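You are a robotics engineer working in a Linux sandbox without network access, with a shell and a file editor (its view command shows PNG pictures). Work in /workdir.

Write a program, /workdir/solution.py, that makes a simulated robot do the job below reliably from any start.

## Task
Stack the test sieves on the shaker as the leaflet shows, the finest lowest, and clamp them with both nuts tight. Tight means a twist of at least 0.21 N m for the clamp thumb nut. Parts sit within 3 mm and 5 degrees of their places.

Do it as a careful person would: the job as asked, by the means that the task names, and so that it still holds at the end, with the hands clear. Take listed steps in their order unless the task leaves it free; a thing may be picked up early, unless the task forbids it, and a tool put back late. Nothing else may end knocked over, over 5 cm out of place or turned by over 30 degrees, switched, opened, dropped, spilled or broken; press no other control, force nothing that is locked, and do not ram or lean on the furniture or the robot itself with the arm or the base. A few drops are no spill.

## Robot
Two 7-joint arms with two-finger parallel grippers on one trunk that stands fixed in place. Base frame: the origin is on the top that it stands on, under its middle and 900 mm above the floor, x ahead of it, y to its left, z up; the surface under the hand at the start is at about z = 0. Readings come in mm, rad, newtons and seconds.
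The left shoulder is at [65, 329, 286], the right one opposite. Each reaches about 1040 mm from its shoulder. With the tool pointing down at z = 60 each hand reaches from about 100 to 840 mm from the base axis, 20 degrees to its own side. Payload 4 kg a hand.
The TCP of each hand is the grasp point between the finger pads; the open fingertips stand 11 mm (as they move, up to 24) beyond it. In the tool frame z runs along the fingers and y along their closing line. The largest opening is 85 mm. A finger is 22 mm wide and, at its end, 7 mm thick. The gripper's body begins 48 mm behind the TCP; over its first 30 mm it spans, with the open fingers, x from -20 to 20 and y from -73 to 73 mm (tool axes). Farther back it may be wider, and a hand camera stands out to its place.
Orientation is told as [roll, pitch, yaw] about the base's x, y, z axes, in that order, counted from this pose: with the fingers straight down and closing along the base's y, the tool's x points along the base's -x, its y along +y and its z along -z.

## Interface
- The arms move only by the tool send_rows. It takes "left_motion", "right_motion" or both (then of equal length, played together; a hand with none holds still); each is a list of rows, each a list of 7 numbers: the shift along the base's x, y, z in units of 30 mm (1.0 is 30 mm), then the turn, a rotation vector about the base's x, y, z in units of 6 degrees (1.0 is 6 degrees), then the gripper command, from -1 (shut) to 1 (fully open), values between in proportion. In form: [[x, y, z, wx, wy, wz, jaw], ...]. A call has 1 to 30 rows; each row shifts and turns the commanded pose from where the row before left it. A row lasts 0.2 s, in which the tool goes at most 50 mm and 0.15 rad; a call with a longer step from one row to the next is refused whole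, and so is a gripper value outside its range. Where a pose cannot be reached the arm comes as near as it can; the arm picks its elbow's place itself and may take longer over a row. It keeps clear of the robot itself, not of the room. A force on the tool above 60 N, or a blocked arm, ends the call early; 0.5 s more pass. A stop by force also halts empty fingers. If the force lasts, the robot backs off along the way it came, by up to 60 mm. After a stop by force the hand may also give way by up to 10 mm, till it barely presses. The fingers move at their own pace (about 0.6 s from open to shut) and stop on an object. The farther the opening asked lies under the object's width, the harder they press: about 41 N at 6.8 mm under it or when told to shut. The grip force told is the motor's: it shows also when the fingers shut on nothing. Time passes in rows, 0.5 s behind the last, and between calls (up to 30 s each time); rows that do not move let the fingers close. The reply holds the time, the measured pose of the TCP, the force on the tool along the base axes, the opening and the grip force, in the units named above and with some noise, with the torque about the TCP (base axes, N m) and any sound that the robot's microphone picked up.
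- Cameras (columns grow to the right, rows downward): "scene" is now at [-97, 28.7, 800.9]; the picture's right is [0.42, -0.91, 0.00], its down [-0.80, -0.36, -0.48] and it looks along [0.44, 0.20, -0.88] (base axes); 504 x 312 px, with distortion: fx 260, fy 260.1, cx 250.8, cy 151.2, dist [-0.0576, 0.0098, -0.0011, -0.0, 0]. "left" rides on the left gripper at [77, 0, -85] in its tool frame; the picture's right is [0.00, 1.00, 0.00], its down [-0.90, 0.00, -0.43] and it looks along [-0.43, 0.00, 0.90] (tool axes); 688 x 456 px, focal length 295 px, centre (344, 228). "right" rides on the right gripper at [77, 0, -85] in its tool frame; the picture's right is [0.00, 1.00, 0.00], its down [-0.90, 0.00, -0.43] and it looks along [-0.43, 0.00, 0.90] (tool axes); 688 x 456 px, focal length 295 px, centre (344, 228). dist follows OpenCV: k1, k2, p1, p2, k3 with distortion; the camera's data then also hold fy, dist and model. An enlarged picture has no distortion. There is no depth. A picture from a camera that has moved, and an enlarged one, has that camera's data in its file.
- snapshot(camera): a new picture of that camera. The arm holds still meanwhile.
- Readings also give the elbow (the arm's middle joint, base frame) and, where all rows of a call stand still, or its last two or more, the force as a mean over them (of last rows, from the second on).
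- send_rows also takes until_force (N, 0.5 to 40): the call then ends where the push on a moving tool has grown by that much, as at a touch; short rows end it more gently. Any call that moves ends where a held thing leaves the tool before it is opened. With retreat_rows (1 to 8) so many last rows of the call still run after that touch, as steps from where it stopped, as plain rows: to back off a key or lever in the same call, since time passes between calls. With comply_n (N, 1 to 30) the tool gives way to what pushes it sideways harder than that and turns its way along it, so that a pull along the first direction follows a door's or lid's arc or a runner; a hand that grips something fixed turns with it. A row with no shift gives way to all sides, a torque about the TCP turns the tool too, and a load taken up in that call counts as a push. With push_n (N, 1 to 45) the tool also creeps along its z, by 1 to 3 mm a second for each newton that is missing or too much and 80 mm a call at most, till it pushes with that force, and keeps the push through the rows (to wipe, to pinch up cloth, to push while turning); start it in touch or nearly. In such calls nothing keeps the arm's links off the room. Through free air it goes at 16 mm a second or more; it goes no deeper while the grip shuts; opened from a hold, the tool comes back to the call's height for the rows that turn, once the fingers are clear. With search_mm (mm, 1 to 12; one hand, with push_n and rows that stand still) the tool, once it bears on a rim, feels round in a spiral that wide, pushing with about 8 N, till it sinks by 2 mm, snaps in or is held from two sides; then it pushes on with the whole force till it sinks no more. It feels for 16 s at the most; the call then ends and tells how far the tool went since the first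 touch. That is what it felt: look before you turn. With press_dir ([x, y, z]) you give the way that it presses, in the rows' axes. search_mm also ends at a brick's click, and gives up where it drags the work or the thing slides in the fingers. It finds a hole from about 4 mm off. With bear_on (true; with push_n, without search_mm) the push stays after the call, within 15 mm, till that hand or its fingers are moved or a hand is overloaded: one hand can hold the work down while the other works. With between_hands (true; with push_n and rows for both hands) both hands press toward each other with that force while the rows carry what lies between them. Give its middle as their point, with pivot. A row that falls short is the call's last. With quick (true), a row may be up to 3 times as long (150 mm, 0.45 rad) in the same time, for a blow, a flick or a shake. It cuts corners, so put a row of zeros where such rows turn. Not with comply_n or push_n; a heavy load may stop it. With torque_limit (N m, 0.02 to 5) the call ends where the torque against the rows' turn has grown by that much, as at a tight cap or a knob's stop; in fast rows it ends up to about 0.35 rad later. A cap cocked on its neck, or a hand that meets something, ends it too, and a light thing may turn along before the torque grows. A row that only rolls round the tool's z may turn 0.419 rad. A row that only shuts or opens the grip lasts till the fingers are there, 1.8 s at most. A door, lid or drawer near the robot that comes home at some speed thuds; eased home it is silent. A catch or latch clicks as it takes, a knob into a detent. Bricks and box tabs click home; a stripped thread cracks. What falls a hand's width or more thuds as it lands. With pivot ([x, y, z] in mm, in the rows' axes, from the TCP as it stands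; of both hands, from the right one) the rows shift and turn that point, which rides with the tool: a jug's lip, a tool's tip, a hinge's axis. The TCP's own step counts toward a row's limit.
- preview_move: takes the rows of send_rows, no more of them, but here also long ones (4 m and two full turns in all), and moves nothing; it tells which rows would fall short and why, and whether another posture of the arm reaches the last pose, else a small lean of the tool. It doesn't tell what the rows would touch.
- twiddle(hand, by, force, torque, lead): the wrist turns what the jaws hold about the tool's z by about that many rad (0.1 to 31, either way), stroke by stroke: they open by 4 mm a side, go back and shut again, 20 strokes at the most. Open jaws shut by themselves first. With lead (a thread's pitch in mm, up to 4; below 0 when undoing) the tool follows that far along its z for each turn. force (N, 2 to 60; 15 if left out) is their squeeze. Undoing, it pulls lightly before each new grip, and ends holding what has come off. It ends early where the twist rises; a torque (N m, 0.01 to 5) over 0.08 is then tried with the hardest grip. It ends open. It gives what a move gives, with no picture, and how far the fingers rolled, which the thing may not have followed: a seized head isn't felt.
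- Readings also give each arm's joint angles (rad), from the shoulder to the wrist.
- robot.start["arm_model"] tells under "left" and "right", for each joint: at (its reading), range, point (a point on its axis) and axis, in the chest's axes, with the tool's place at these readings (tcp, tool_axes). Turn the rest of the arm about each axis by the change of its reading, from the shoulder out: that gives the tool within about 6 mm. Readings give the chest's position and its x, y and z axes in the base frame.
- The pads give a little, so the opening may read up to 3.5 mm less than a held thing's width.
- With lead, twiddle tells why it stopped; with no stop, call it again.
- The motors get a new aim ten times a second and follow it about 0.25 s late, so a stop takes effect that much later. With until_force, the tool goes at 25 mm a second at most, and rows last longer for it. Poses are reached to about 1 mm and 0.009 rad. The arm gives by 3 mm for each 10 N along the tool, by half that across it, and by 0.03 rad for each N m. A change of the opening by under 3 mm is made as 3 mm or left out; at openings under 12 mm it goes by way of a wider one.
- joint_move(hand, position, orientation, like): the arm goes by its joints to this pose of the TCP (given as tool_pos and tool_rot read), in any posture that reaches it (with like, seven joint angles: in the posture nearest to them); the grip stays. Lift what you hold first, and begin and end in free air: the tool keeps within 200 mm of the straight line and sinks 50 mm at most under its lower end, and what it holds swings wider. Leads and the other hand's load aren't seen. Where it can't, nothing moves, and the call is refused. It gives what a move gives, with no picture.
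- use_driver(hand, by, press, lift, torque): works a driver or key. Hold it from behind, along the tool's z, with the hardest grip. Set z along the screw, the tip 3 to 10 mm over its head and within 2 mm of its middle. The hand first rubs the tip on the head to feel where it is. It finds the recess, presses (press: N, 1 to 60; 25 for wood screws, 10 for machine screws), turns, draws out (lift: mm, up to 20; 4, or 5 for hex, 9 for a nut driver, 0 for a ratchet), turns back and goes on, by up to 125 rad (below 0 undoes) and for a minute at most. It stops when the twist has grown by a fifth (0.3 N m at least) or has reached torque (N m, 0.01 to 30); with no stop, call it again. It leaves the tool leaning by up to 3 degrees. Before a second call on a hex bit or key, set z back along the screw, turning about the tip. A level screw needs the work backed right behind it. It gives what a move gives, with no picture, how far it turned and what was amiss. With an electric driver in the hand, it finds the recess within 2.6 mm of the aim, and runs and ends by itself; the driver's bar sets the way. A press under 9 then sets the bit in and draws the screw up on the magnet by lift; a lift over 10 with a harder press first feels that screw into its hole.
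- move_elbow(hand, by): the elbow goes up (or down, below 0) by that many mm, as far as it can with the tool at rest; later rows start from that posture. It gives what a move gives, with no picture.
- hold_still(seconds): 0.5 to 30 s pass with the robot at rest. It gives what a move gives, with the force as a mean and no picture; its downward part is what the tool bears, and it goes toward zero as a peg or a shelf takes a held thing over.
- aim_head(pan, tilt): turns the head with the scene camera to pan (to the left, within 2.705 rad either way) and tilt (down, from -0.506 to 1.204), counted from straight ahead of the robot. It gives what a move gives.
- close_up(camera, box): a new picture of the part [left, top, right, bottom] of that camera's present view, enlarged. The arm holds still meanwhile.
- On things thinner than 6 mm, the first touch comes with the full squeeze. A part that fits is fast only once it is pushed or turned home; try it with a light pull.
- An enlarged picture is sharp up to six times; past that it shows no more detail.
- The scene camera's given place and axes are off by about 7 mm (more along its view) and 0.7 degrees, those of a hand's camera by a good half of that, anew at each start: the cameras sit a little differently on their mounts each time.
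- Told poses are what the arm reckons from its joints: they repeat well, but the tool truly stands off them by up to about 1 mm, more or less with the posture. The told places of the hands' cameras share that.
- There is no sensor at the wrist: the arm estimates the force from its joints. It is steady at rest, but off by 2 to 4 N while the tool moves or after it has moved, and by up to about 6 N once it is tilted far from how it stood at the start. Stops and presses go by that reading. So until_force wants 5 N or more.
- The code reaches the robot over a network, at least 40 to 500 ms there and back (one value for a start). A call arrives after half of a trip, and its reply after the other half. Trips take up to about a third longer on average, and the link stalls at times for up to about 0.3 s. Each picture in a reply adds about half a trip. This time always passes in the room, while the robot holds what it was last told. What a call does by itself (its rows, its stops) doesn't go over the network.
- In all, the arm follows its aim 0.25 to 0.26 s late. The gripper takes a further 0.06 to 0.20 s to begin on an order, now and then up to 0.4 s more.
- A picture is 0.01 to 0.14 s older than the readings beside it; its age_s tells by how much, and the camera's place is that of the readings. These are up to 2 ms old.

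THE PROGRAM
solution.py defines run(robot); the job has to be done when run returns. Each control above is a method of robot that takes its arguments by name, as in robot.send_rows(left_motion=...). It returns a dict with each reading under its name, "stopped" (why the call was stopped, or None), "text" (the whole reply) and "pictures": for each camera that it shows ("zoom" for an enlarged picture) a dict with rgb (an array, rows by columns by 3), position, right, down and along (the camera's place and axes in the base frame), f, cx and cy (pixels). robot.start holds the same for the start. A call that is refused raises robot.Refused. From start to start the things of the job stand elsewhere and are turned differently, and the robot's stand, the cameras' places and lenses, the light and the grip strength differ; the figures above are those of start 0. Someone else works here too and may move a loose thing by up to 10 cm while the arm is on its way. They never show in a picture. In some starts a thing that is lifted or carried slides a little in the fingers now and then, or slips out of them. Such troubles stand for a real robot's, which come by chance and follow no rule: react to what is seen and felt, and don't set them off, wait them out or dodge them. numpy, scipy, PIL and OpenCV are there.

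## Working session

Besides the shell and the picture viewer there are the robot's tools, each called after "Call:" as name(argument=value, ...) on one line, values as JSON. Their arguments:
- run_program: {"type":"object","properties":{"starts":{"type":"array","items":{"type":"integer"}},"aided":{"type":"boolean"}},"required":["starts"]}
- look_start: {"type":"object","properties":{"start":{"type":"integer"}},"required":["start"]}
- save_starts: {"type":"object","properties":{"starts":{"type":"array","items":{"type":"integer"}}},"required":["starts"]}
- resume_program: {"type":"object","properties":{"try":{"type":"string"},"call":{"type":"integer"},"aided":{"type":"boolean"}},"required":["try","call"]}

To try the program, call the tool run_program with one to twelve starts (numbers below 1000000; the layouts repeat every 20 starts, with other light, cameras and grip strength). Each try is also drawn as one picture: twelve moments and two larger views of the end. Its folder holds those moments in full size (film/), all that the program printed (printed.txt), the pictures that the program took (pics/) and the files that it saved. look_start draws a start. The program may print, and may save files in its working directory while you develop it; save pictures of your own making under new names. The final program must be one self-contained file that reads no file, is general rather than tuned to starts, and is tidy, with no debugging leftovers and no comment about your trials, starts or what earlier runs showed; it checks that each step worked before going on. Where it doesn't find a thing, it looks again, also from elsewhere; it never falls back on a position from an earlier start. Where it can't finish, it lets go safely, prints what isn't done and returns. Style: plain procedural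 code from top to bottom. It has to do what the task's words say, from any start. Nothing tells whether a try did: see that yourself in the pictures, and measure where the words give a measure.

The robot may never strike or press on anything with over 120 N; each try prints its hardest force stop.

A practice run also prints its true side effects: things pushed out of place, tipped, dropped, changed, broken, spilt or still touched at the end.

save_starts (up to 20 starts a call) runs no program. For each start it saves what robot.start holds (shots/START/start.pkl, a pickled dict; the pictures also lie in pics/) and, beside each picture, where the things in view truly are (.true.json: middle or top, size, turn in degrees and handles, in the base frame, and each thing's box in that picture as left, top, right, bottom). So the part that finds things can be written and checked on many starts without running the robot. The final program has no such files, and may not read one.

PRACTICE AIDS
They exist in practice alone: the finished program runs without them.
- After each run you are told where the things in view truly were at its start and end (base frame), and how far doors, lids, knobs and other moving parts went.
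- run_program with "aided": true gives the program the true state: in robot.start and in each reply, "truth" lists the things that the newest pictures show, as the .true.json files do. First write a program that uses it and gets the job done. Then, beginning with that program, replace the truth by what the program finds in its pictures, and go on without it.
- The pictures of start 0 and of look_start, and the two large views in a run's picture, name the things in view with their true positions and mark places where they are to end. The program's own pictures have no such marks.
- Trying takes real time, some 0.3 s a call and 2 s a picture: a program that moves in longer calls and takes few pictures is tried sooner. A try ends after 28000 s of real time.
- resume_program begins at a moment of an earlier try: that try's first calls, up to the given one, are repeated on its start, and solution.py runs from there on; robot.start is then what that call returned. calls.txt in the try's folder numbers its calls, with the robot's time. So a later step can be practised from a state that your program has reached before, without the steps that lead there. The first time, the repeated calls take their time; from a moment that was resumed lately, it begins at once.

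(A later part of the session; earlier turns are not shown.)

Call:
run_program(starts=[62,64,65,67,68,69,70,71,72,73], aided=true)

```text
start 62: the program ran to its end; ended at 1321 s after 591 calls; force stops 0; side effects: none; picture: runs/018_start62/film.png
truly, at the start (base frame, mm): sieve shaker middle [350.0, 80.0, 123.0], turned -90.0 degrees; catch pan middle [363.0, -66.0, 25.0], turned -75.0 degrees; test sieve middle [439.0, 252.0, 25.0], turned -55.0 degrees; test sieve middle [211.0, -57.0, 25.0], turned 17.0 degrees; test sieve middle [303.0, 340.0, 25.0], turned 97.0 degrees; test sieve middle [452.0, -39.0, 25.0], turned 32.0 degrees; test sieve middle [323.0, 230.0, 25.0], turned -10.0 degrees; test sieve middle [327.0, -223.0, 25.0], turned -167.0 degrees; sieve lid middle [440.0, 349.0, 24.0], turned -108.0 degrees; clamp bar middle [250.0, 80.0, 25.0], turned -90.0 degrees; clamp thumb nut middle [235.0, 238.0, 20.0], turned -32.0 degrees; clamp thumb nut middle [235.0, -195.0, 20.0], turned -90.0 degrees; print key middle [593.0, -60.0, 79.0], slid to -0.0 (shut 0.0, open 3.0); roasted bean jar middle [410.0, 450.0, 50.0], turned -90.0 degrees; sieve stack leaflet middle [637.0, 309.0, 133.0], turned -83.0 degrees; label printer cover middle [661.0, -20.0, 91.0], turned to -0.0 degrees (shut 0.0, open 95.0)
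truly, at the end (base frame, mm): sieve shaker middle [350.0, 80.0, 123.0], turned -90.0 degrees; catch pan middle [350.0, 80.0, 59.0], turned -2.0 degrees; test sieve middle [350.0, 80.0, 79.0], turned 118.0 degrees; test sieve middle [350.0, 80.0, 99.0], turned -174.0 degrees; test sieve middle [350.0, 79.0, 119.0], turned -141.0 degrees; test sieve middle [350.0, 79.0, 139.0], turned 73.0 degrees; test sieve middle [350.0, 80.0, 159.0], turned 153.0 degrees; test sieve middle [350.0, 80.0, 179.0], turned 90.0 degrees; sieve lid middle [351.0, 80.0, 198.0], turned -175.0 degrees; clamp bar middle [351.0, 80.0, 215.0], turned -90.0 degrees; clamp thumb nut middle [350.0, 22.0, 228.0], turned -160.0 degrees; clamp thumb nut middle [350.0, 138.0, 228.0], turned 177.0 degrees; probe thermometer middle [249.0, 543.0, 9.0], turned -100.0 degrees; sample pouch middle [320.0, -545.0, 6.0]; teal t-shirt middle [98.0, 834.0, 32.0], its own corners (two of the hem, then the upper outer ends) [[19.0, 829.0, 1.0], [91.0, 839.0, 1.0], [148.0, 736.0, 1.0], [43.0, 911.0, 1.0]], the middle of its top edge [182.0, 812.0, 5.0], 20% lying open; cup of grounds middle [370.0, 580.0, 33.0], turned -90.0 degrees
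truly, parts that move: print key slides from 0 (shut) to 3 (open) mm: -0 at the start, -0 to -0 on the way, -0 at the end; label printer cover turns from 0 (shut) to 95 (open) degrees: -0 at the start, -0 to -0 on the way, -0 at the end; sealer jaw turns from -24 (shut) to 0 (open) degrees: -24 at the start, -24 to -24 on the way, -24 at the end; grinder crank turns from 0 (shut) to 360 (open) degrees: -0 at the start, -0 to -0 on the way, -0 at the end; sealer timer dial turns from 0 (shut) to 100 (open) degrees: 0 at the start, 0 to 0 on the way, 0 at the end
The sieves are stacked and both nuts are tight.

start 64: the program ran to its end; ended at 1434 s after 634 calls; force stops 0; side effects: none; picture: runs/018_start64/film.png
truly, at the start (base frame, mm): sieve shaker middle [350.0, 30.0, 123.0], turned -90.0 degrees; catch pan middle [427.0, -278.0, 25.0], turned 108.0 degrees; test sieve middle [436.0, 156.0, 25.0], turned 96.0 degrees; test sieve middle [196.0, -174.0, 22.0], turned -139.0 degrees; test sieve middle [307.0, 287.0, 25.0], turned -12.0 degrees; test sieve middle [419.0, -134.0, 25.0], turned 141.0 degrees; test sieve middle [349.0, 166.0, 25.0], turned 105.0 degrees; test sieve middle [318.0, -241.0, 25.0], turned -124.0 degrees; sieve lid middle [420.0, 311.0, 24.0], turned -104.0 degrees; clamp bar middle [250.0, 30.0, 25.0], turned -90.0 degrees; clamp thumb nut middle [169.0, 289.0, 8.0], turned 77.0 degrees; clamp thumb nut middle [209.0, -268.0, 20.0], turned -161.0 degrees; print key middle [593.0, -110.0, 79.0], slid to -0.0 (shut 0.0, open 3.0); label printer cover middle [661.0, -70.0, 91.0], turned to -0.0 degrees (shut 0.0, open 95.0); sealer jaw middle [640.0, -401.0, 160.0], turned to -24.0 degrees (shut -24.0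, open 0.0); sieve board middle [335.0, 30.0, 10.0], turned -90.0 degrees
truly, at the end (base frame, mm): sieve shaker middle [350.0, 30.0, 123.0], turned -90.0 degrees; catch pan middle [350.0, 30.0, 59.0], turned -19.0 degrees; test sieve middle [350.0, 31.0, 79.0], turned -65.0 degrees; test sieve middle [350.0, 30.0, 99.0], turned 101.0 degrees; test sieve middle [349.0, 30.0, 119.0], turned 141.0 degrees; test sieve middle [350.0, 29.0, 139.0], turned -48.0 degrees; test sieve middle [349.0, 29.0, 159.0], turned 56.0 degrees; test sieve middle [349.0, 28.0, 179.0], turned 137.0 degrees; sieve lid middle [349.0, 29.0, 198.0], turned 74.0 degrees; clamp bar middle [350.0, 29.0, 215.0], turned -90.0 degrees; clamp thumb nut middle [350.0, -28.0, 228.0], turned -153.0 degrees; clamp thumb nut middle [350.0, 88.0, 228.0], turned 27.0 degrees; probe thermometer middle [249.0, 493.0, 9.0], turned -100.0 degrees; bench brush middle [250.0, 720.0, 7.0], turned -82.0 degrees; sample pouch middle [320.0, -595.0, 6.0]; cup of grounds middle [370.0, 530.0, 33.0], turned -90.0 degrees
truly, parts that move: print key slides from 0 (shut) to 3 (open) mm: -0 at the start, -0 to -0 on the way, -0 at the end; label printer cover turns from 0 (shut) to 95 (open) degrees: -0 at the start, -0 to -0 on the way, -0 at the end; sealer jaw turns from -24 (shut) to 0 (open) degrees: -24 at the start, -24 to -24 on the way, -24 at the end; grinder crank turns from 0 (shut) to 360 (open) degrees: -0 at the start, -0 to -0 on the way, -0 at the end; sealer timer dial turns from 0 (shut) to 100 (open) degrees: 0 at the start, 0 to 0 on the way, 0 at the end
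The sieves are stacked and both nuts are tight.

start 65: the program ran to its end; ended at 1444 s after 632 calls; force stops 0; side effects: none; picture: runs/018_start65/film.png
truly, at the start (base frame, mm): sieve shaker middle [314.0, 44.0, 123.0], turned 73.0 degrees; catch pan middle [387.0, -152.0, 25.0], turned -115.0 degrees; test sieve middle [365.0, 180.0, 25.0], turned -90.0 degrees; test sieve middle [271.0, -162.0, 25.0], turned 134.0 degrees; test sieve middle [174.0, 307.0, 25.0], turned 127.0 degrees; test sieve middle [146.0, -168.0, 22.0], turned 119.0 degrees; test sieve middle [258.0, 188.0, 25.0], turned 62.0 degrees; test sieve middle [266.0, -266.0, 25.0], turned -167.0 degrees; sieve lid middle [359.0, 255.0, 24.0], turned 171.0 degrees; clamp bar middle [200.0, 30.0, 25.0], turned -90.0 degrees; clamp thumb nut middle [127.0, 210.0, 8.0], turned 5.0 degrees; clamp thumb nut middle [156.0, -317.0, 8.0], turned 108.0 degrees; sieve stack leaflet middle [549.0, 261.0, 133.0], turned -93.0 degrees; roasted bean jar middle [360.0, 400.0, 50.0], turned -90.0 degrees; print key middle [543.0, -110.0, 79.0], slid to -0.0 (shut 0.0, open 3.0); label printer cover middle [611.0, -70.0, 91.0], turned to -0.0 degrees (shut 0.0, open 95.0)
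truly, at the end (base frame, mm): sieve shaker middle [314.0, 44.0, 123.0], turned 73.0 degrees; catch pan middle [314.0, 44.0, 59.0], turned -164.0 degrees; test sieve middle [314.0, 45.0, 79.0], turned 153.0 degrees; test sieve middle [314.0, 45.0, 99.0], turned -11.0 degrees; test sieve middle [315.0, 45.0, 119.0], turned -69.0 degrees; test sieve middle [315.0, 45.0, 139.0], turned -130.0 degrees; test sieve middle [315.0, 45.0, 159.0], turned -3.0 degrees; test sieve middle [315.0, 46.0, 179.0], turned -91.0 degrees; sieve lid middle [315.0, 46.0, 198.0], turned 40.0 degrees; clamp bar middle [314.0, 45.0, 215.0], turned -108.0 degrees; clamp thumb nut middle [297.0, -11.0, 228.0], turned 8.0 degrees; clamp thumb nut middle [331.0, 99.0, 228.0], turned 88.0 degrees; probe thermometer middle [199.0, 493.0, 9.0], turned -100.0 degrees; sample pouch middle [270.0, -595.0, 6.0]; cup of grounds middle [320.0, 530.0, 33.0], turned -90.0 degrees; teal t-shirt middle [48.0, 784.0, 32.0], its own corners (two of the hem, then the upper outer ends) [[-31.0, 779.0, 1.0], [41.0, 789.0, 1.0], [98.0, 686.0, 1.0], [-7.0, 861.0, 1.0]], the middle of its top edge [132.0, 762.0, 5.0], 20% lying open
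truly, parts that move: print key slides from 0 (shut) to 3 (open) mm: -0 at the start, -0 to -0 on the way, -0 at the end; label printer cover turns from 0 (shut) to 95 (open) degrees: -0 at the start, -0 to -0 on the way, -0 at the end; grinder crank turns from 0 (shut) to 360 (open) degrees: -0 at the start, -0 to -0 on the way, -0 at the end; sealer jaw turns from -24 (shut) to 0 (open) degrees: -24 at the start, -24 to -24 on the way, -24 at the end; sealer timer dial turns from 0 (shut) to 100 (open) degrees: 0 at the start, 0 to 0 on the way, 0 at the end
The sieves are stacked and both nuts are tight.

start 67: the program ran to its end; ended at 1457 s after 674 calls; force stops 0; side effects: none; picture: runs/018_start67/film.png
truly, at the start (base frame, mm): sieve shaker middle [350.0, 30.0, 123.0], turned -90.0 degrees; catch pan middle [234.0, -211.0, 25.0], turned 82.0 degrees; test sieve middle [461.0, 255.0, 25.0], turned -167.0 degrees; test sieve middle [263.0, -122.0, 25.0], turned 58.0 degrees; test sieve middle [147.0, 216.0, 13.0], turned 129.0 degrees; test sieve middle [367.0, -129.0, 25.0], turned -16.0 degrees; test sieve middle [323.0, 180.0, 25.0], turned -10.0 degrees; test sieve middle [366.0, -271.0, 25.0], turned -71.0 degrees; sieve lid middle [457.0, 100.0, 24.0], turned 155.0 degrees; clamp bar middle [250.0, 30.0, 25.0], turned -90.0 degrees; clamp thumb nut middle [286.0, 312.0, 20.0], turned -55.0 degrees; clamp thumb nut middle [219.0, -291.0, 10.0], turned -114.0 degrees; print key middle [593.0, -110.0, 79.0], slid to -0.0 (shut 0.0, open 3.0); label printer cover middle [661.0, -70.0, 91.0], turned to -0.0 degrees (shut 0.0, open 95.0); label printer middle [610.0, -70.0, 51.0], turned -90.0 degrees; sieve board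 middle [335.0, 30.0, 10.0], turned -90.0 degrees
truly, at the end (base frame, mm): sieve shaker middle [350.0, 30.0, 123.0], turned -90.0 degrees; catch pan middle [350.0, 30.0, 59.0], turned 41.0 degrees; test sieve middle [350.0, 30.0, 79.0], turned -55.0 degrees; test sieve middle [350.0, 30.0, 99.0], turned 174.0 degrees; test sieve middle [351.0, 30.0, 119.0], turned -80.0 degrees; test sieve middle [351.0, 30.0, 139.0], turned 159.0 degrees; test sieve middle [351.0, 30.0, 159.0], turned -177.0 degrees; test sieve middle [351.0, 30.0, 179.0], turned 6.0 degrees; sieve lid middle [351.0, 29.0, 198.0], turned -116.0 degrees; clamp bar middle [350.0, 31.0, 215.0], turned -90.0 degrees; clamp thumb nut middle [350.0, 88.0, 228.0], turned -165.0 degrees; clamp thumb nut middle [350.0, -28.0, 228.0], turned -143.0 degrees; probe thermometer middle [249.0, 493.0, 9.0], turned -100.0 degrees; teal t-shirt middle [98.0, 784.0, 32.0], its own corners (two of the hem, then the upper outer ends) [[19.0, 779.0, 1.0], [91.0, 789.0, 1.0], [147.0, 686.0, 1.0], [43.0, 861.0, 1.0]], the middle of its top edge [182.0, 762.0, 5.0], 20% lying open; bench brush middle [250.0, 720.0, 7.0], turned -82.0 degrees; sample pouch middle [320.0, -595.0, 6.0]
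truly, parts that move: print key slides from 0 (shut) to 3 (open) mm: -0 at the start, -0 to -0 on the way, -0 at the end; label printer cover turns from 0 (shut) to 95 (open) degrees: -0 at the start, -0 to -0 on the way, -0 at the end; sealer jaw turns from -24 (shut) to 0 (open) degrees: -24 at the start, -24 to -24 on the way, -24 at the end; grinder crank turns from 0 (shut) to 360 (open) degrees: -0 at the start, -0 to -0 on the way, -0 at the end; sealer timer dial turns from 0 (shut) to 100 (open) degrees: 0 at the start, 0 to 0 on the way, 0 at the end
Trouble: the first nut has been moved
The sieves are stacked and both nuts are tight.

start 68: the program ran to its end; ended at 797 s after 453 calls; force stops 0; side effects: sieve nut2 is still touched; picture: runs/018_start68/film.png
truly, at the start (base frame, mm): sieve shaker middle [335.0, -2.0, 123.0], turned -87.0 degrees; catch pan middle [216.0, -150.0, 25.0], turned -11.0 degrees; test sieve middle [430.0, 138.0, 25.0], turned -66.0 degrees; test sieve middle [439.0, -44.0, 25.0], turned 76.0 degrees; test sieve middle [274.0, 294.0, 25.0], turned 144.0 degrees; test sieve middle [449.0, -174.0, 25.0], turned -83.0 degrees; test sieve middle [430.0, 35.0, 25.0], turned 1.0 degrees; test sieve middle [276.0, -255.0, 25.0], turned 160.0 degrees; sieve lid middle [374.0, 258.0, 24.0], turned -98.0 degrees; clamp bar middle [235.0, -7.0, 25.0], turned -87.0 degrees; clamp thumb nut middle [238.0, 147.0, 20.0], turned -96.0 degrees; clamp thumb nut middle [186.0, -343.0, 8.0], turned 31.0 degrees; print key middle [593.0, -110.0, 79.0], slid to -0.0 (shut 0.0, open 3.0); sieve stack leaflet middle [611.0, 261.0, 133.0], turned -92.0 degrees; label printer cover middle [661.0, -70.0, 91.0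], turned to -0.0 degrees (shut 0.0, open 95.0); roasted bean jar middle [410.0, 400.0, 50.0], turned -90.0 degrees
truly, at the end (base frame, mm): sieve shaker middle [335.0, -2.0, 123.0], turned -87.0 degrees; catch pan middle [335.0, -2.0, 59.0], turned 127.0 degrees; test sieve middle [335.0, -2.0, 79.0], turned 150.0 degrees; test sieve middle [334.0, -2.0, 99.0], turned 71.0 degrees; test sieve middle [334.0, -2.0, 119.0], turned -51.0 degrees; test sieve middle [334.0, -2.0, 139.0], turned -17.0 degrees; test sieve middle [335.0, -2.0, 159.0], turned 146.0 degrees; test sieve middle [335.0, -2.0, 179.0], turned -113.0 degrees; sieve lid middle [335.0, -2.0, 198.0], turned -35.0 degrees; clamp bar middle [334.0, -1.0, 216.0], turned 92.0 degrees; clamp thumb nut middle [238.0, 147.0, 20.0], turned -96.0 degrees; clamp thumb nut middle [182.0, -320.0, 172.0], turned 31.0 degrees; sample pouch middle [320.0, -480.0, 6.0]; sample pouch middle [320.0, -595.0, 6.0]; sieve board middle [320.0, -3.0, 10.0], turned -87.0 degrees
truly, parts that move: print key slides from 0 (shut) to 3 (open) mm: -0 at the start, -0 to -0 on the way, -0 at the end; label printer cover turns from 0 (shut) to 95 (open) degrees: -0 at the start, -0 to -0 on the way, -0 at the end; sealer jaw turns from -24 (shut) to 0 (open) degrees: -24 at the start, -24 to -24 on the way, -24 at the end; grinder crank turns from 0 (shut) to 360 (open) degrees: -0 at the start, -0 to -0 on the way, -0 at the end; sealer timer dial turns from 0 (shut) to 100 (open) degrees: 0 at the start, 0 to 0 on the way, 0 at the end
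Trouble: the left arm fell short of its aim
While backing off: the left arm fell short of its aim
While backing off: the left arm fell short of its aim
While backing off: the left arm fell short of its aim
While backing off: the left arm fell short of its aim
Not done: the first nut is not in its place.
Not done: the second nut is not in its place.
Not done: the first nut is not known to be tight.
Not done: the second nut is not known to be tight.
The first nut could not be set down and is still in the hand.

start 69: the program ran to its end; ended at 1609 s after 685 calls; force stops 0; side effects: none; picture: runs/018_start69/film.png
truly, at the start (base frame, mm): sieve shaker middle [350.0, -20.0, 123.0], turned -90.0 degrees; catch pan middle [451.0, -313.0, 25.0], turned -25.0 degrees; test sieve middle [451.0, 227.0, 25.0], turned 125.0 degrees; test sieve middle [292.0, -168.0, 25.0], turned 4.0 degrees; test sieve middle [198.0, 270.0, 23.0], turned 49.0 degrees; test sieve middle [447.0, -94.0, 25.0], turned -12.0 degrees; test sieve middle [454.0, -5.0, 25.0], turned 110.0 degrees; test sieve middle [315.0, -265.0, 25.0], turned 10.0 degrees; sieve lid middle [354.0, 228.0, 24.0], turned -108.0 degrees; clamp bar middle [250.0, -20.0, 25.0], turned -90.0 degrees; clamp thumb nut middle [180.0, 178.0, 8.0], turned -95.0 degrees; clamp thumb nut middle [218.0, -281.0, 20.0], turned 77.0 degrees; print key middle [593.0, -160.0, 79.0], slid to -0.0 (shut 0.0, open 3.0); sealer jaw middle [640.0, -451.0, 160.0], turned to -24.0 degrees (shut -24.0, open 0.0); sieve stack leaflet middle [649.0, 191.0, 133.0], turned -89.0 degrees; label printer cover middle [661.0, -120.0, 91.0], turned to -0.0 degrees (shut 0.0, open 95.0)
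truly, at the end (base frame, mm): sieve shaker middle [350.0, -20.0, 123.0], turned -90.0 degrees; catch pan middle [350.0, -20.0, 59.0], turned 19.0 degrees; test sieve middle [350.0, -20.0, 79.0], turned -158.0 degrees; test sieve middle [350.0, -20.0, 99.0], turned 138.0 degrees; test sieve middle [351.0, -20.0, 119.0], turned 8.0 degrees; test sieve middle [351.0, -21.0, 139.0], turned -12.0 degrees; test sieve middle [351.0, -21.0, 159.0], turned 15.0 degrees; test sieve middle [352.0, -22.0, 179.0], turned 104.0 degrees; sieve lid middle [352.0, -22.0, 198.0], turned -5.0 degrees; clamp bar middle [351.0, -21.0, 215.0], turned -90.0 degrees; clamp thumb nut middle [350.0, -78.0, 228.0], turned -173.0 degrees; clamp thumb nut middle [350.0, 38.0, 228.0], turned -13.0 degrees; teal t-shirt middle [98.0, 734.0, 32.0], its own corners (two of the hem, then the upper outer ends) [[19.0, 729.0, 1.0], [91.0, 739.0, 1.0], [147.0, 636.0, 1.0], [43.0, 811.0, 1.0]], the middle of its top edge [182.0, 712.0, 5.0], 20% lying open; bench brush middle [250.0, 670.0, 7.0], turned -82.0 degrees; probe thermometer middle [249.0, 443.0, 9.0], turned -100.0 degrees; sample pouch middle [320.0, -645.0, 6.0]
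truly, parts that move: print key slides from 0 (shut) to 3 (open) mm: -0 at the start, -0 to -0 on the way, -0 at the end; sealer jaw turns from -24 (shut) to 0 (open) degrees: -24 at the start, -24 to -24 on the way, -24 at the end; label printer cover turns from 0 (shut) to 95 (open) degrees: -0 at the start, -0 to -0 on the way, -0 at the end; grinder crank turns from 0 (shut) to 360 (open) degrees: -0 at the start, -0 to -0 on the way, -0 at the end; sealer timer dial turns from 0 (shut) to 100 (open) degrees: 0 at the start, 0 to 0 on the way, 0 at the end
Trouble: the pan has been moved
The sieves are stacked and both nuts are tight.

start 70: the program ran to its end; ended at 1365 s after 571 calls; force stops 0; side effects: none; picture: runs/018_start70/film.png
truly, at the start (base frame, mm): sieve shaker middle [378.0, 73.0, 123.0], turned 47.0 degrees; catch pan middle [420.0, -191.0, 25.0], turned 25.0 degrees; test sieve middle [452.0, 240.0, 25.0], turned 124.0 degrees; test sieve middle [450.0, -98.0, 25.0], turned 154.0 degrees; test sieve middle [210.0, 357.0, 25.0], turned -175.0 degrees; test sieve middle [335.0, -225.0, 25.0], turned -4.0 degrees; test sieve middle [323.0, 230.0, 25.0], turned -10.0 degrees; test sieve middle [229.0, -127.0, 25.0], turned -16.0 degrees; sieve lid middle [407.0, 359.0, 24.0], turned 22.0 degrees; clamp bar middle [250.0, 80.0, 25.0], turned -90.0 degrees; clamp thumb nut middle [166.0, 263.0, 8.0], turned -142.0 degrees; clamp thumb nut middle [170.0, -193.0, 8.0], turned 176.0 degrees; print key middle [593.0, -60.0, 79.0], slid to -0.0 (shut 0.0, open 3.0); label printer cover middle [661.0, -20.0, 91.0], turned to -0.0 degrees (shut 0.0, open 95.0); label printer middle [610.0, -20.0, 51.0], turned -90.0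 degrees; sealer jaw middle [640.0, -351.0, 160.0], turned to -24.0 degrees (shut -24.0, open 0.0)
truly, at the end (base frame, mm): sieve shaker middle [378.0, 73.0, 123.0], turned 47.0 degrees; catch pan middle [378.0, 74.0, 59.0], turned -100.0 degrees; test sieve middle [378.0, 73.0, 79.0], turned -86.0 degrees; test sieve middle [378.0, 73.0, 99.0], turned -15.0 degrees; test sieve middle [377.0, 73.0, 119.0], turned -39.0 degrees; test sieve middle [378.0, 73.0, 139.0], turned 61.0 degrees; test sieve middle [378.0, 73.0, 159.0], turned 98.0 degrees; test sieve middle [378.0, 74.0, 179.0], turned -16.0 degrees; sieve lid middle [378.0, 74.0, 198.0], turned 167.0 degrees; clamp bar middle [379.0, 74.0, 215.0], turned 48.0 degrees; clamp thumb nut middle [339.0, 30.0, 228.0], turned -88.0 degrees; clamp thumb nut middle [417.0, 116.0, 228.0], turned -177.0 degrees; probe thermometer middle [249.0, 543.0, 9.0], turned -100.0 degrees; sample pouch middle [320.0, -545.0, 6.0]; teal t-shirt middle [98.0, 834.0, 32.0], its own corners (two of the hem, then the upper outer ends) [[19.0, 829.0, 1.0], [91.0, 839.0, 1.0], [148.0, 736.0, 1.0], [43.0, 911.0, 1.0]], the middle of its top edge [182.0, 812.0, 5.0], 20% lying open; cup of grounds middle [370.0, 580.0, 33.0], turned -90.0 degrees
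truly, parts that move: print key slides from 0 (shut) to 3 (open) mm: -0 at the start, -0 to -0 on the way, -0 at the end; label printer cover turns from 0 (shut) to 95 (open) degrees: -0 at the start, -0 to -0 on the way, -0 at the end; sealer jaw turns from -24 (shut) to 0 (open) degrees: -24 at the start, -24 to -24 on the way, -24 at the end; grinder crank turns from 0 (shut) to 360 (open) degrees: -0 at the start, -0 to -0 on the way, -0 at the end; sealer timer dial turns from 0 (shut) to 100 (open) degrees: 0 at the start, 0 to 0 on the way, 0 at the end
The sieves are stacked and both nuts are tight.

start 71: the program ran to its end; ended at 1619 s after 664 calls; force stops 0; side effects: none; picture: runs/018_start71/film.png
truly, at the start (base frame, mm): sieve shaker middle [343.0, -20.0, 123.0], turned -88.0 degrees; catch pan middle [369.0, -297.0, 25.0], turned 47.0 degrees; test sieve middle [422.0, 117.0, 25.0], turned -147.0 degrees; test sieve middle [229.0, -179.0, 25.0], turned 38.0 degrees; test sieve middle [215.0, 215.0, 25.0], turned -135.0 degrees; test sieve middle [458.0, -70.0, 25.0], turned 5.0 degrees; test sieve middle [448.0, 14.0, 25.0], turned 44.0 degrees; test sieve middle [274.0, -301.0, 25.0], turned 102.0 degrees; sieve lid middle [333.0, 209.0, 24.0], turned -80.0 degrees; clamp bar middle [243.0, -23.0, 25.0], turned -88.0 degrees; clamp thumb nut middle [243.0, 109.0, 20.0], turned -121.0 degrees; clamp thumb nut middle [192.0, -296.0, 15.0], turned -90.0 degrees; sealer jaw middle [640.0, -451.0, 160.0], turned to -24.0 degrees (shut -24.0, open 0.0); print key middle [593.0, -160.0, 79.0], slid to -0.0 (shut 0.0, open 3.0); sieve stack leaflet middle [638.0, 221.0, 133.0], turned -93.0 degrees; label printer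 cover middle [661.0, -120.0, 91.0], turned to -0.0 degrees (shut 0.0, open 95.0)
truly, at the end (base frame, mm): sieve shaker middle [343.0, -20.0, 123.0], turned -88.0 degrees; catch pan middle [343.0, -21.0, 59.0], turned -177.0 degrees; test sieve middle [343.0, -21.0, 79.0], turned 90.0 degrees; test sieve middle [343.0, -21.0, 99.0], turned 22.0 degrees; test sieve middle [343.0, -20.0, 119.0], turned -142.0 degrees; test sieve middle [343.0, -20.0, 139.0], turned -58.0 degrees; test sieve middle [343.0, -20.0, 159.0], turned 18.0 degrees; test sieve middle [343.0, -21.0, 179.0], turned 10.0 degrees; sieve lid middle [342.0, -21.0, 198.0], turned 10.0 degrees; clamp bar middle [343.0, -20.0, 215.0], turned -88.0 degrees; clamp thumb nut middle [345.0, -78.0, 228.0], turned 30.0 degrees; clamp thumb nut middle [341.0, 38.0, 228.0], turned -165.0 degrees; teal t-shirt middle [98.0, 734.0, 32.0], its own corners (two of the hem, then the upper outer ends) [[19.0, 729.0, 1.0], [91.0, 739.0, 1.0], [148.0, 636.0, 1.0], [43.0, 811.0, 1.0]], the middle of its top edge [182.0, 712.0, 5.0], 20% lying open; bench brush middle [250.0, 670.0, 7.0], turned -82.0 degrees; probe thermometer middle [249.0, 443.0, 9.0], turned -100.0 degrees; sample pouch middle [320.0, -645.0, 6.0]
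truly, parts that move: sealer jaw turns from -24 (shut) to 0 (open) degrees: -24 at the start, -24 to -24 on the way, -24 at the end; print key slides from 0 (shut) to 3 (open) mm: -0 at the start, -0 to -0 on the way, -0 at the end; label printer cover turns from 0 (shut) to 95 (open) degrees: -0 at the start, -0 to -0 on the way, -0 at the end; grinder crank turns from 0 (shut) to 360 (open) degrees: -0 at the start, -0 to -0 on the way, -0 at the end
Trouble: the 200 um sieve has been moved
The sieves are stacked and both nuts are tight.

start 72: the program ran to its end; ended at 631 s after 365 calls; force stops 0; side effects: sieve mesh1200 is still touched; picture: runs/018_start72/film.png
truly, at the start (base frame, mm): sieve shaker middle [415.0, 21.0, 123.0], turned 107.0 degrees; catch pan middle [470.0, -277.0, 25.0], turned -149.0 degrees; test sieve middle [425.0, 179.0, 25.0], turned -89.0 degrees; test sieve middle [337.0, -215.0, 25.0], turned -131.0 degrees; test sieve middle [177.0, 224.0, 13.0], turned -102.0 degrees; test sieve middle [432.0, -121.0, 25.0], turned -29.0 degrees; test sieve middle [316.0, 246.0, 25.0], turned -142.0 degrees; test sieve middle [214.0, -173.0, 22.0], turned -81.0 degrees; sieve lid middle [451.0, 261.0, 24.0], turned -115.0 degrees; clamp bar middle [263.0, 25.0, 25.0], turned -89.0 degrees; clamp thumb nut middle [255.0, 374.0, 8.0], turned -16.0 degrees; clamp thumb nut middle [136.0, -233.0, 8.0], turned 140.0 degrees; print key middle [593.0, -110.0, 79.0], slid to -0.0 (shut 0.0, open 3.0); sieve stack leaflet middle [612.0, 260.0, 133.0], turned -90.0 degrees; label printer cover middle [661.0, -70.0, 91.0], turned to -0.0 degrees (shut 0.0, open 95.0); roasted bean jar middle [410.0, 400.0, 50.0],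 turned -90.0 degrees
truly, at the end (base frame, mm): sieve shaker middle [415.0, 21.0, 123.0], turned 107.0 degrees; catch pan middle [415.0, 22.0, 59.0], turned -116.0 degrees; test sieve middle [414.0, 22.0, 79.0], turned 129.0 degrees; test sieve middle [414.0, 22.0, 99.0], turned -93.0 degrees; test sieve middle [414.0, 22.0, 119.0], turned -24.0 degrees; test sieve middle [414.0, 21.0, 139.0], turned 55.0 degrees; test sieve middle [414.0, 21.0, 159.0], turned -99.0 degrees; test sieve middle [211.0, -139.0, 314.0], turned -80.0 degrees; sieve lid middle [451.0, 261.0, 24.0], turned -115.0 degrees; clamp bar middle [264.0, 25.0, 25.0], turned -89.0 degrees; clamp thumb nut middle [255.0, 374.0, 8.0], turned -16.0 degrees; clamp thumb nut middle [136.0, -233.0, 8.0], turned 140.0 degrees; probe thermometer middle [252.0, 500.0, 9.0], turned -102.0 degrees; teal t-shirt middle [98.0, 784.0, 32.0], its own corners (two of the hem, then the upper outer ends) [[19.0, 779.0, 1.0], [91.0, 789.0, 1.0], [147.0, 686.0, 1.0], [43.0, 861.0, 1.0]], the middle of its top edge [182.0, 762.0, 5.0], 20% lying open; sieve board middle [348.0, 27.0, 10.0], turned -89.0 degrees; cup of grounds middle [370.0, 530.0, 33.0], turned -90.0 degrees
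truly, parts that move: print key slides from 0 (shut) to 3 (open) mm: -0 at the start, -0 to -0 on the way, -0 at the end; label printer cover turns from 0 (shut) to 95 (open) degrees: -0 at the start, -0 to -0 on the way, -0 at the end; sealer jaw turns from -24 (shut) to 0 (open) degrees: -24 at the start, -24 to -24 on the way, -24 at the end; grinder crank turns from 0 (shut) to 360 (open) degrees: -0 at the start, -0 to -0 on the way, -0 at the end; sealer timer dial turns from 0 (shut) to 100 (open) degrees: 0 at the start, 0 to 0 on the way, 0 at the end
Trouble: the right arm cannot go there: it found no way there; nothing moved
While backing off: the right arm cannot go there: it found no way there; nothing moved
While backing off: the right arm cannot go there: it found no way there; nothing moved
While backing off: the right arm cannot go there: it found no way there; nothing moved
While backing off: the right arm cannot go there: it found no way there; nothing moved
Not done: the 1200 um sieve is not in its place.
Not done: the lid is not in its place.
Not done: the bar is not in its place.
Not done: the first nut is not in its place.
Not done: the second nut is not in its place.
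Not done: the first nut is not known to be tight.
Not done: the second nut is not known to be tight.
The 1200 um sieve could not be set down and is still in the hand.

start 73: the program ran to its end; ended at 2879 s after 1449 calls; force stops 0; side effects: none; picture: runs/018_start73/film.png
truly, at the start (base frame, mm): sieve shaker middle [367.0, 13.0, 123.0], turned 89.0 degrees; catch pan middle [440.0, -221.0, 25.0], turned -5.0 degrees; test sieve middle [439.0, 155.0, 25.0], turned -134.0 degrees; test sieve middle [323.0, -120.0, 25.0], turned -70.0 degrees; test sieve middle [260.0, 318.0, 25.0], turned -8.0 degrees; test sieve middle [216.0, -138.0, 25.0], turned -36.0 degrees; test sieve middle [325.0, 166.0, 25.0], turned 127.0 degrees; test sieve middle [310.0, -292.0, 21.0], turned -129.0 degrees; sieve lid middle [410.0, 258.0, 24.0], turned 11.0 degrees; clamp bar middle [250.0, 30.0, 25.0], turned -90.0 degrees; clamp thumb nut middle [213.0, 250.0, 20.0], turned -12.0 degrees; clamp thumb nut middle [208.0, -318.0, 8.0], turned -123.0 degrees; sieve stack leaflet middle [647.0, 246.0, 133.0], turned -84.0 degrees; sieve board middle [335.0, 30.0, 10.0], turned -90.0 degrees; print key middle [593.0, -110.0, 79.0], slid to -0.0 (shut 0.0, open 3.0); roasted bean jar middle [410.0, 400.0, 50.0], turned -90.0 degrees
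truly, at the end (base frame, mm): sieve shaker middle [371.0, 28.0, 123.0], turned 93.0 degrees; catch pan middle [371.0, 28.0, 59.0], turned -26.0 degrees; test sieve middle [371.0, 28.0, 79.0], turned 64.0 degrees; test sieve middle [371.0, 28.0, 99.0], turned -161.0 degrees; test sieve middle [371.0, 27.0, 119.0], turned -65.0 degrees; test sieve middle [371.0, 27.0, 139.0], turned 2.0 degrees; test sieve middle [371.0, 27.0, 159.0], turned -88.0 degrees; test sieve middle [371.0, 26.0, 179.0], turned -98.0 degrees; sieve lid middle [371.0, 26.0, 198.0], turned 72.0 degrees; clamp bar middle [371.0, 27.0, 216.0], turned -87.0 degrees; clamp thumb nut middle [374.0, -30.0, 228.0], turned 80.0 degrees; clamp thumb nut middle [367.0, 86.0, 235.0], turned 86.0 degrees; probe thermometer middle [249.0, 493.0, 9.0], turned -100.0 degrees; bench brush middle [250.0, 720.0, 7.0], turned -82.0 degrees; sample pouch middle [320.0, -595.0, 6.0]; cup of grounds middle [370.0, 530.0, 33.0], turned -90.0 degrees
truly, parts that move: print key slides from 0 (shut) to 3 (open) mm: -0 at the start, -0 to -0 on the way, -0 at the end; label printer cover turns from 0 (shut) to 95 (open) degrees: -0 at the start, -0 to -0 on the way, -0 at the end; sealer jaw turns from -24 (shut) to 0 (open) degrees: -24 at the start, -24 to -24 on the way, -24 at the end; grinder crank turns from 0 (shut) to 360 (open) degrees: -0 at the start, -0 to -0 on the way, -0 at the end
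Trouble: the fingers touched something on the way to the 200 um sieve
Trouble: the 200 um sieve slipped out of the fingers
Trouble: the 600 um sieve has been moved
Trouble: the fingers touched something on the way to the 600 um sieve
Trouble: the left arm fell short of its aim
Trouble: the 800 um sieve is not where it was seen
Trouble: the second nut slipped out of the fingers
Trouble: the second nut is stuck
Trouble: the second nut is stuck
Trouble: the fingers touched something on the way to the second nut
Trouble: the second nut is stuck
Trouble: the fingers touched something on the way to the second nut
Trouble: the second nut is stuck
Trouble: the fingers touched something on the way to the second nut
Trouble: the second nut is stuck
Trouble: the fingers touched something on the way to the second nut
Not done: the second nut is not in its place.
Not done: the first nut is not known to be tight.
Not done: the second nut is not known to be tight.
```

```bash
cd /workdir
echo == 68; tail -14 runs/018_start68/log.txt | cut -c1-230; echo == 72; tail -16 runs/018_start72/log.txt | cut -c1-200; echo == 73; grep -v "plan_placing\|measure_held\|straighten\|measure_stack" runs/018_start73/log.txt | sed -n '8,200p' | cut -c1-170 | head -75
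```

```text
== 68
   786 >>> Trouble: the left arm fell short of its aim
   789 c447 set_down first nut 
   789 >>> While backing off: the left arm fell short of its aim
   791 c449 set_down first nut 
   791 >>> While backing off: the left arm fell short of its aim
   794 c451 set_down first nut 
   794 >>> While backing off: the left arm fell short of its aim
   796 c453 set_down first nut 
   796 >>> While backing off: the left arm fell short of its aim
   796 >>> Not done: the first nut is not in its place.
   796 >>> Not done: the second nut is not in its place.
   796 >>> Not done: the first nut is not known to be tight.
   796 >>> Not done: the second nut is not known to be tight.
   796 >>> The first nut could not be set down and is still in the hand.
== 72
   626 c360 set_down 1200 um sieve 
   626 >>> While backing off: the right arm cannot go there: it found no way there; nothing moved
   626 c360 set_down 1200 um sieve 
   626 >>> While backing off: the right arm cannot go there: it found no way there; nothing moved
   626 c360 set_down 1200 um sieve 
   626 >>> While backing off: the right arm cannot go there: it found no way there; nothing moved
   626 c360 set_down 1200 um sieve 
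   626 >>> While backing off: the right arm cannot go there: it found no way there; nothing moved
   626 >>> Not done: the 1200 um sieve is not in its place.
   626 >>> Not done: the lid is not in its place.
   626 >>> Not done: the bar is not in its place.
   626 >>> Not done: the first nut is not in its place.
   626 >>> Not done: the second nut is not in its place.
   626 >>> Not done: the first nut is not known to be tight.
   626 >>> Not done: the second nut is not known to be tight.
   626 >>> The 1200 um sieve could not be set down and is still in the hand.
== 73
   190 c100 sight_seated pan #6 q 0.59 at [366.5  12.1  58.2] tilt 0.8 err [-0.5  0.1 -0.8] true tilt 0
   194 c103 plan_grasp 200 um sieve left slant 1 lean 0
   217 c117 inspect 200 um sieve #7 q 0.75 at [438.6 154.8  25. ] tilt 0.0 err [-0.4 -0.2  0. ] true tilt 0
   217 c117 plan_grasp 200 um sieve left slant 0 lean 0
   222 c120 pick 200 um sieve 
   222 >>> Trouble: the fingers touched something on the way to the 200 um sieve
   330 c184 survey  200  [439. 154.  25.] 1 | 400  [ 323. -121.   25.] 1 | 600  [260. 317.  25.] 1 | 800  [ 216. -139.   26.] 2 | 1000 [325. 165.  26.] 1 | 1200 [ 310. -2
   330 c184 plan_grasp 200 um sieve left slant 1 lean 0
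   390 c199 inspect 200 um sieve #8 q 0.68 at [438.5 154.1  25. ] tilt 0.0 err [-0.5 -0.9  0. ] true tilt 0
   390 c199 plan_grasp 200 um sieve left slant 0 lean 0
   404 c209 pick 200 um sieve #9 q 0.64 at [438.5 153.8  24.8] tilt 0.1 err [113.5 -12.2  -0.2] true tilt 0 held [ 2.4  0.  11.9] lean 0.2 open 56.9
   412    stopped stopped (left hand): the held thing left the tool; the commanded pose is now the measured one
   415 c212 set_down 200 um sieve 
   415 >>> Trouble: the 200 um sieve slipped out of the fingers
   518 c269 survey  200  [ 428. -169.   24.] 3 | 400  [ 323. -121.   24.] 1 | 600  [260. 317.  24.] 3 | 800  [ 216. -139.   25.] 2 | 1000 [325. 165.  26.] 2 | 1200 [ 310.
   518 c269 plan_grasp 200 um sieve right slant 3 lean 0
   567 c276 inspect 200 um sieve #11 q 0.66 at [ 427.8 -169.2   25. ] tilt 0.0 err [-1.2 -0.2  0. ] true tilt 0
   567 c276 plan_grasp 200 um sieve right slant 0 lean 0
   579 c284 pick 200 um sieve #12 q 0.68 at [ 428.1 -168.8   24.2] tilt 0.3 err [105.1 -48.8  -0.8] true tilt 0 held [-0.2  0.  17.2] lean 0.0 open 56.9
   585 c290 measure_seat 200 um sieve #14 q 0.46 at [366.6  13.3 234.9] tilt 0.0 err [-0.4  0.3]
   594 c297 lower_into 200 um sieve True above [ 0.3  0.6 -0.7] F [0.8 0.9 1.4]
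   598 c303 sight_seated 200 um sieve #18 q 0.72 at [367.1  13.2  78.1] tilt 1.2 err [-0.9 -0.8 -0.9] true tilt 0
   602 c306 plan_grasp 400 um sieve right slant 1 lean 0
   622 c313 inspect 400 um sieve #19 q 0.78 at [ 322.8 -120.7   25. ] tilt 0.0 err [-0.2 -0.7  0. ] true tilt 0
   622 c313 plan_grasp 400 um sieve right slant 0 lean 0
   634 c321 pick 400 um sieve #20 q 0.66 at [ 322.5 -120.4   24.1] tilt 0.2 err [106.5  17.6  -0.9] true tilt 0 held [ 0.1  0.  17. ] lean 0.3 open 58.0
   650 c327 measure_seat 400 um sieve #22 q 0.47 at [366.6  13.4 235. ] tilt 0.0 err [-0.4  0.4]
   659 c334 lower_into 400 um sieve True above [ 0.1  0.4 -0.7] F [0.7 0.8 1.1]
   664 c340 sight_seated 400 um sieve #26 q 0.70 at [366.2  13.4  97.9] tilt 0.5 err [-0.8 -0.6 -1.1] true tilt 0
   667 c343 plan_grasp 600 um sieve right slant 3 lean 0
   679 c350 inspect 600 um sieve #27 q 0.65 at [259.6 317.4  25. ] tilt 0.0 err [-0.4 -0.6  0. ] true tilt 0
   679 c350 plan_grasp 600 um sieve right slant 0 lean 0
   685 c354 pick 600 um sieve #28 q 0.04 at [258.8 317.1  26.1] tilt 1.1 err [-65.2  61.1   1.1] true tilt 0
   685 >>> Trouble: the 600 um sieve has been moved
   793 c417 survey  600  [324. 255.  25.] 1 | 800  [ 215. -139.   25.] 2 | 1000 [325. 165.  26.] 2 | 1200 [ 310. -292.   21.] 25 | bar [250.  29.  23.] 1 | lid [409. 257.
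   793 c417 plan_grasp 600 um sieve left slant 1 lean 0
   842 c424 inspect 600 um sieve #29 q 0.70 at [324.8 255.7  25. ] tilt 0.0 err [ 0.8 -0.3  0. ] true tilt 0
   842 c424 plan_grasp 600 um sieve left slant 10 lean 10
   847 c427 pick 600 um sieve 
   847 >>> Trouble: the fingers touched something on the way to the 600 um sieve
   947 c487 survey  600  [325. 255.  24.] 2 | 800  [ 216. -139.   26.] 3 | 1000 [325. 165.  25.] 7 | 1200 [ 310. -292.   21.] 25 | bar [250.  29.  23.] 1 | lid [410. 257.
   947 c487 plan_grasp 600 um sieve left slant 2 lean 0
  1005 c502 inspect 600 um sieve #30 q 0.71 at [323.9 255.   25. ] tilt 0.0 err [-0.1 -1.   0. ] true tilt 0
  1005 c502 plan_grasp 600 um sieve left slant 10 lean 10
  1019 c512 pick 600 um sieve #31 q 0.66 at [323.3 254.9  24.8] tilt 0.5 err [-1.7 88.9 -0.2] true tilt 0 held [ 2.3 -0.  12.2] lean 9.6 open 57.6
  1029 c519 measure_seat 600 um sieve #33 q 0.50 at [367.4  12.3 234.6] tilt 0.0 err [ 0.4 -0.7]
  1039    send_rows  [370.7, 10.6, 135.1] [-3.2, 5.2, 6.0] [0.83, 0.69, 0.25] {'the left tool went since the first touch': [3.1, -2.9, -3.1]}
  1058 c531 lower_into 600 um sieve False above [ 2.1 -3.8  4.7] F [ 2.3  0.6 -2.1]
  1080 c547 set_down 600 um sieve 
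  1080 c547 plan_grasp 600 um sieve right slant 0 lean 0
  1108 c563 inspect 600 um sieve #39 q 0.67 at [ 336.7 -170.1   25. ] tilt 0.0 err [-0.3 -1.1  0. ] true tilt 0
  1108 c563 plan_grasp 600 um sieve right slant 0 lean 0
  1121 c571 pick 600 um sieve #40 q 0.68 at [ 336.7 -169.6   24.3] tilt 0.2 err [120.7 -31.6  -0.7] true tilt 0 held [ 0.3 -0.  17.7] lean 0.1 open 56.9
  1128 c577 measure_seat 600 um sieve #42 q 0.48 at [366.8  13.2 235. ] tilt 0.0 err [-0.2  0.2]
  1137 c584 lower_into 600 um sieve True above [-0.2  0.1 -0.5] F [0.6 0.3 5.3]
  1142 c590 sight_seated 600 um sieve #46 q 0.76 at [366.9  13.4 118.1] tilt 0.3 err [-0.1 -0.6 -0.9] true tilt 0
  1145 c593 plan_grasp 800 um sieve left slant 3 lean 0
  1171 c608 inspect 800 um sieve #47 q 0.69 at [ 216.4 -138.2   25. ] tilt 0.0 err [ 0.4 -0.2  0. ] true tilt 0
  1171 c608 plan_grasp 800 um sieve left slant 0 lean 0
  1180 c615 pick 800 um sieve #48 q 0.68 at [ 216.6 -138.    24.4] tilt 0.2 err [ 0.6  1.  -0.6] true tilt 0
  1180 >>> Trouble: the left arm fell short of its aim
  1183 c617 plan_grasp 800 um sieve right slant 10 lean 10
  1209 c633 inspect 800 um sieve #49 q 0.41 at [ 197.6 -152.    32.1] tilt 105.4 err [-112.4  140.    11.1] true tilt 22
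  1209 c633 pick 800 um sieve 
  1209 >>> Trouble: the 800 um sieve is not where it was seen
  1314 c694 survey  800  [136. 607.  12.] 3 | 1000 [325. 166.  26.] 5 | 1200 [ 310. -292.   21.] 25 | bar [250.  29.  23.] 1 | lid [410. 257.  24.] 0 | firs [213. 249.  1
  1314 c694 plan_grasp 800 um sieve right slant 53 lean 50
  1371 c708 inspect 800 um sieve #50 q 0.59 at [134.7 606.2  13. ] tilt 0.0 err [-1.3 -1.8  0. ] true tilt 0
  1371 c708 plan_grasp 800 um sieve right slant 50 lean 50
  1384 c716 pick 800 um sieve #51 q 0.70 at [134.3 607.3  11.7] tilt 0.2 err [ -22.7   80.3 -305.3] true tilt 1 held [-3.4  0.  16.7] lean 50.0 open 57.6
  1404 c728 set_down 800 um sieve 
  1404 c728 plan_grasp 800 um sieve right slant 0 lean 0
  1426 c735 inspect 800 um sieve #53 q 0.75 at [ 336.6 -171.4   25. ] tilt 0.0 err [-0.4 -0.4  0. ] true tilt 0
  1426 c735 plan_grasp 800 um sieve right slant 0 lean 0
  1438 c743 pick 800 um sieve #54 q 0.67 at [ 337.1 -171.1   23.9] tilt 0.2 err [ 27.1 120.9   2.9] true tilt 22 held [-0.2  0.  17.2] lean 0.1 open 56.9
```

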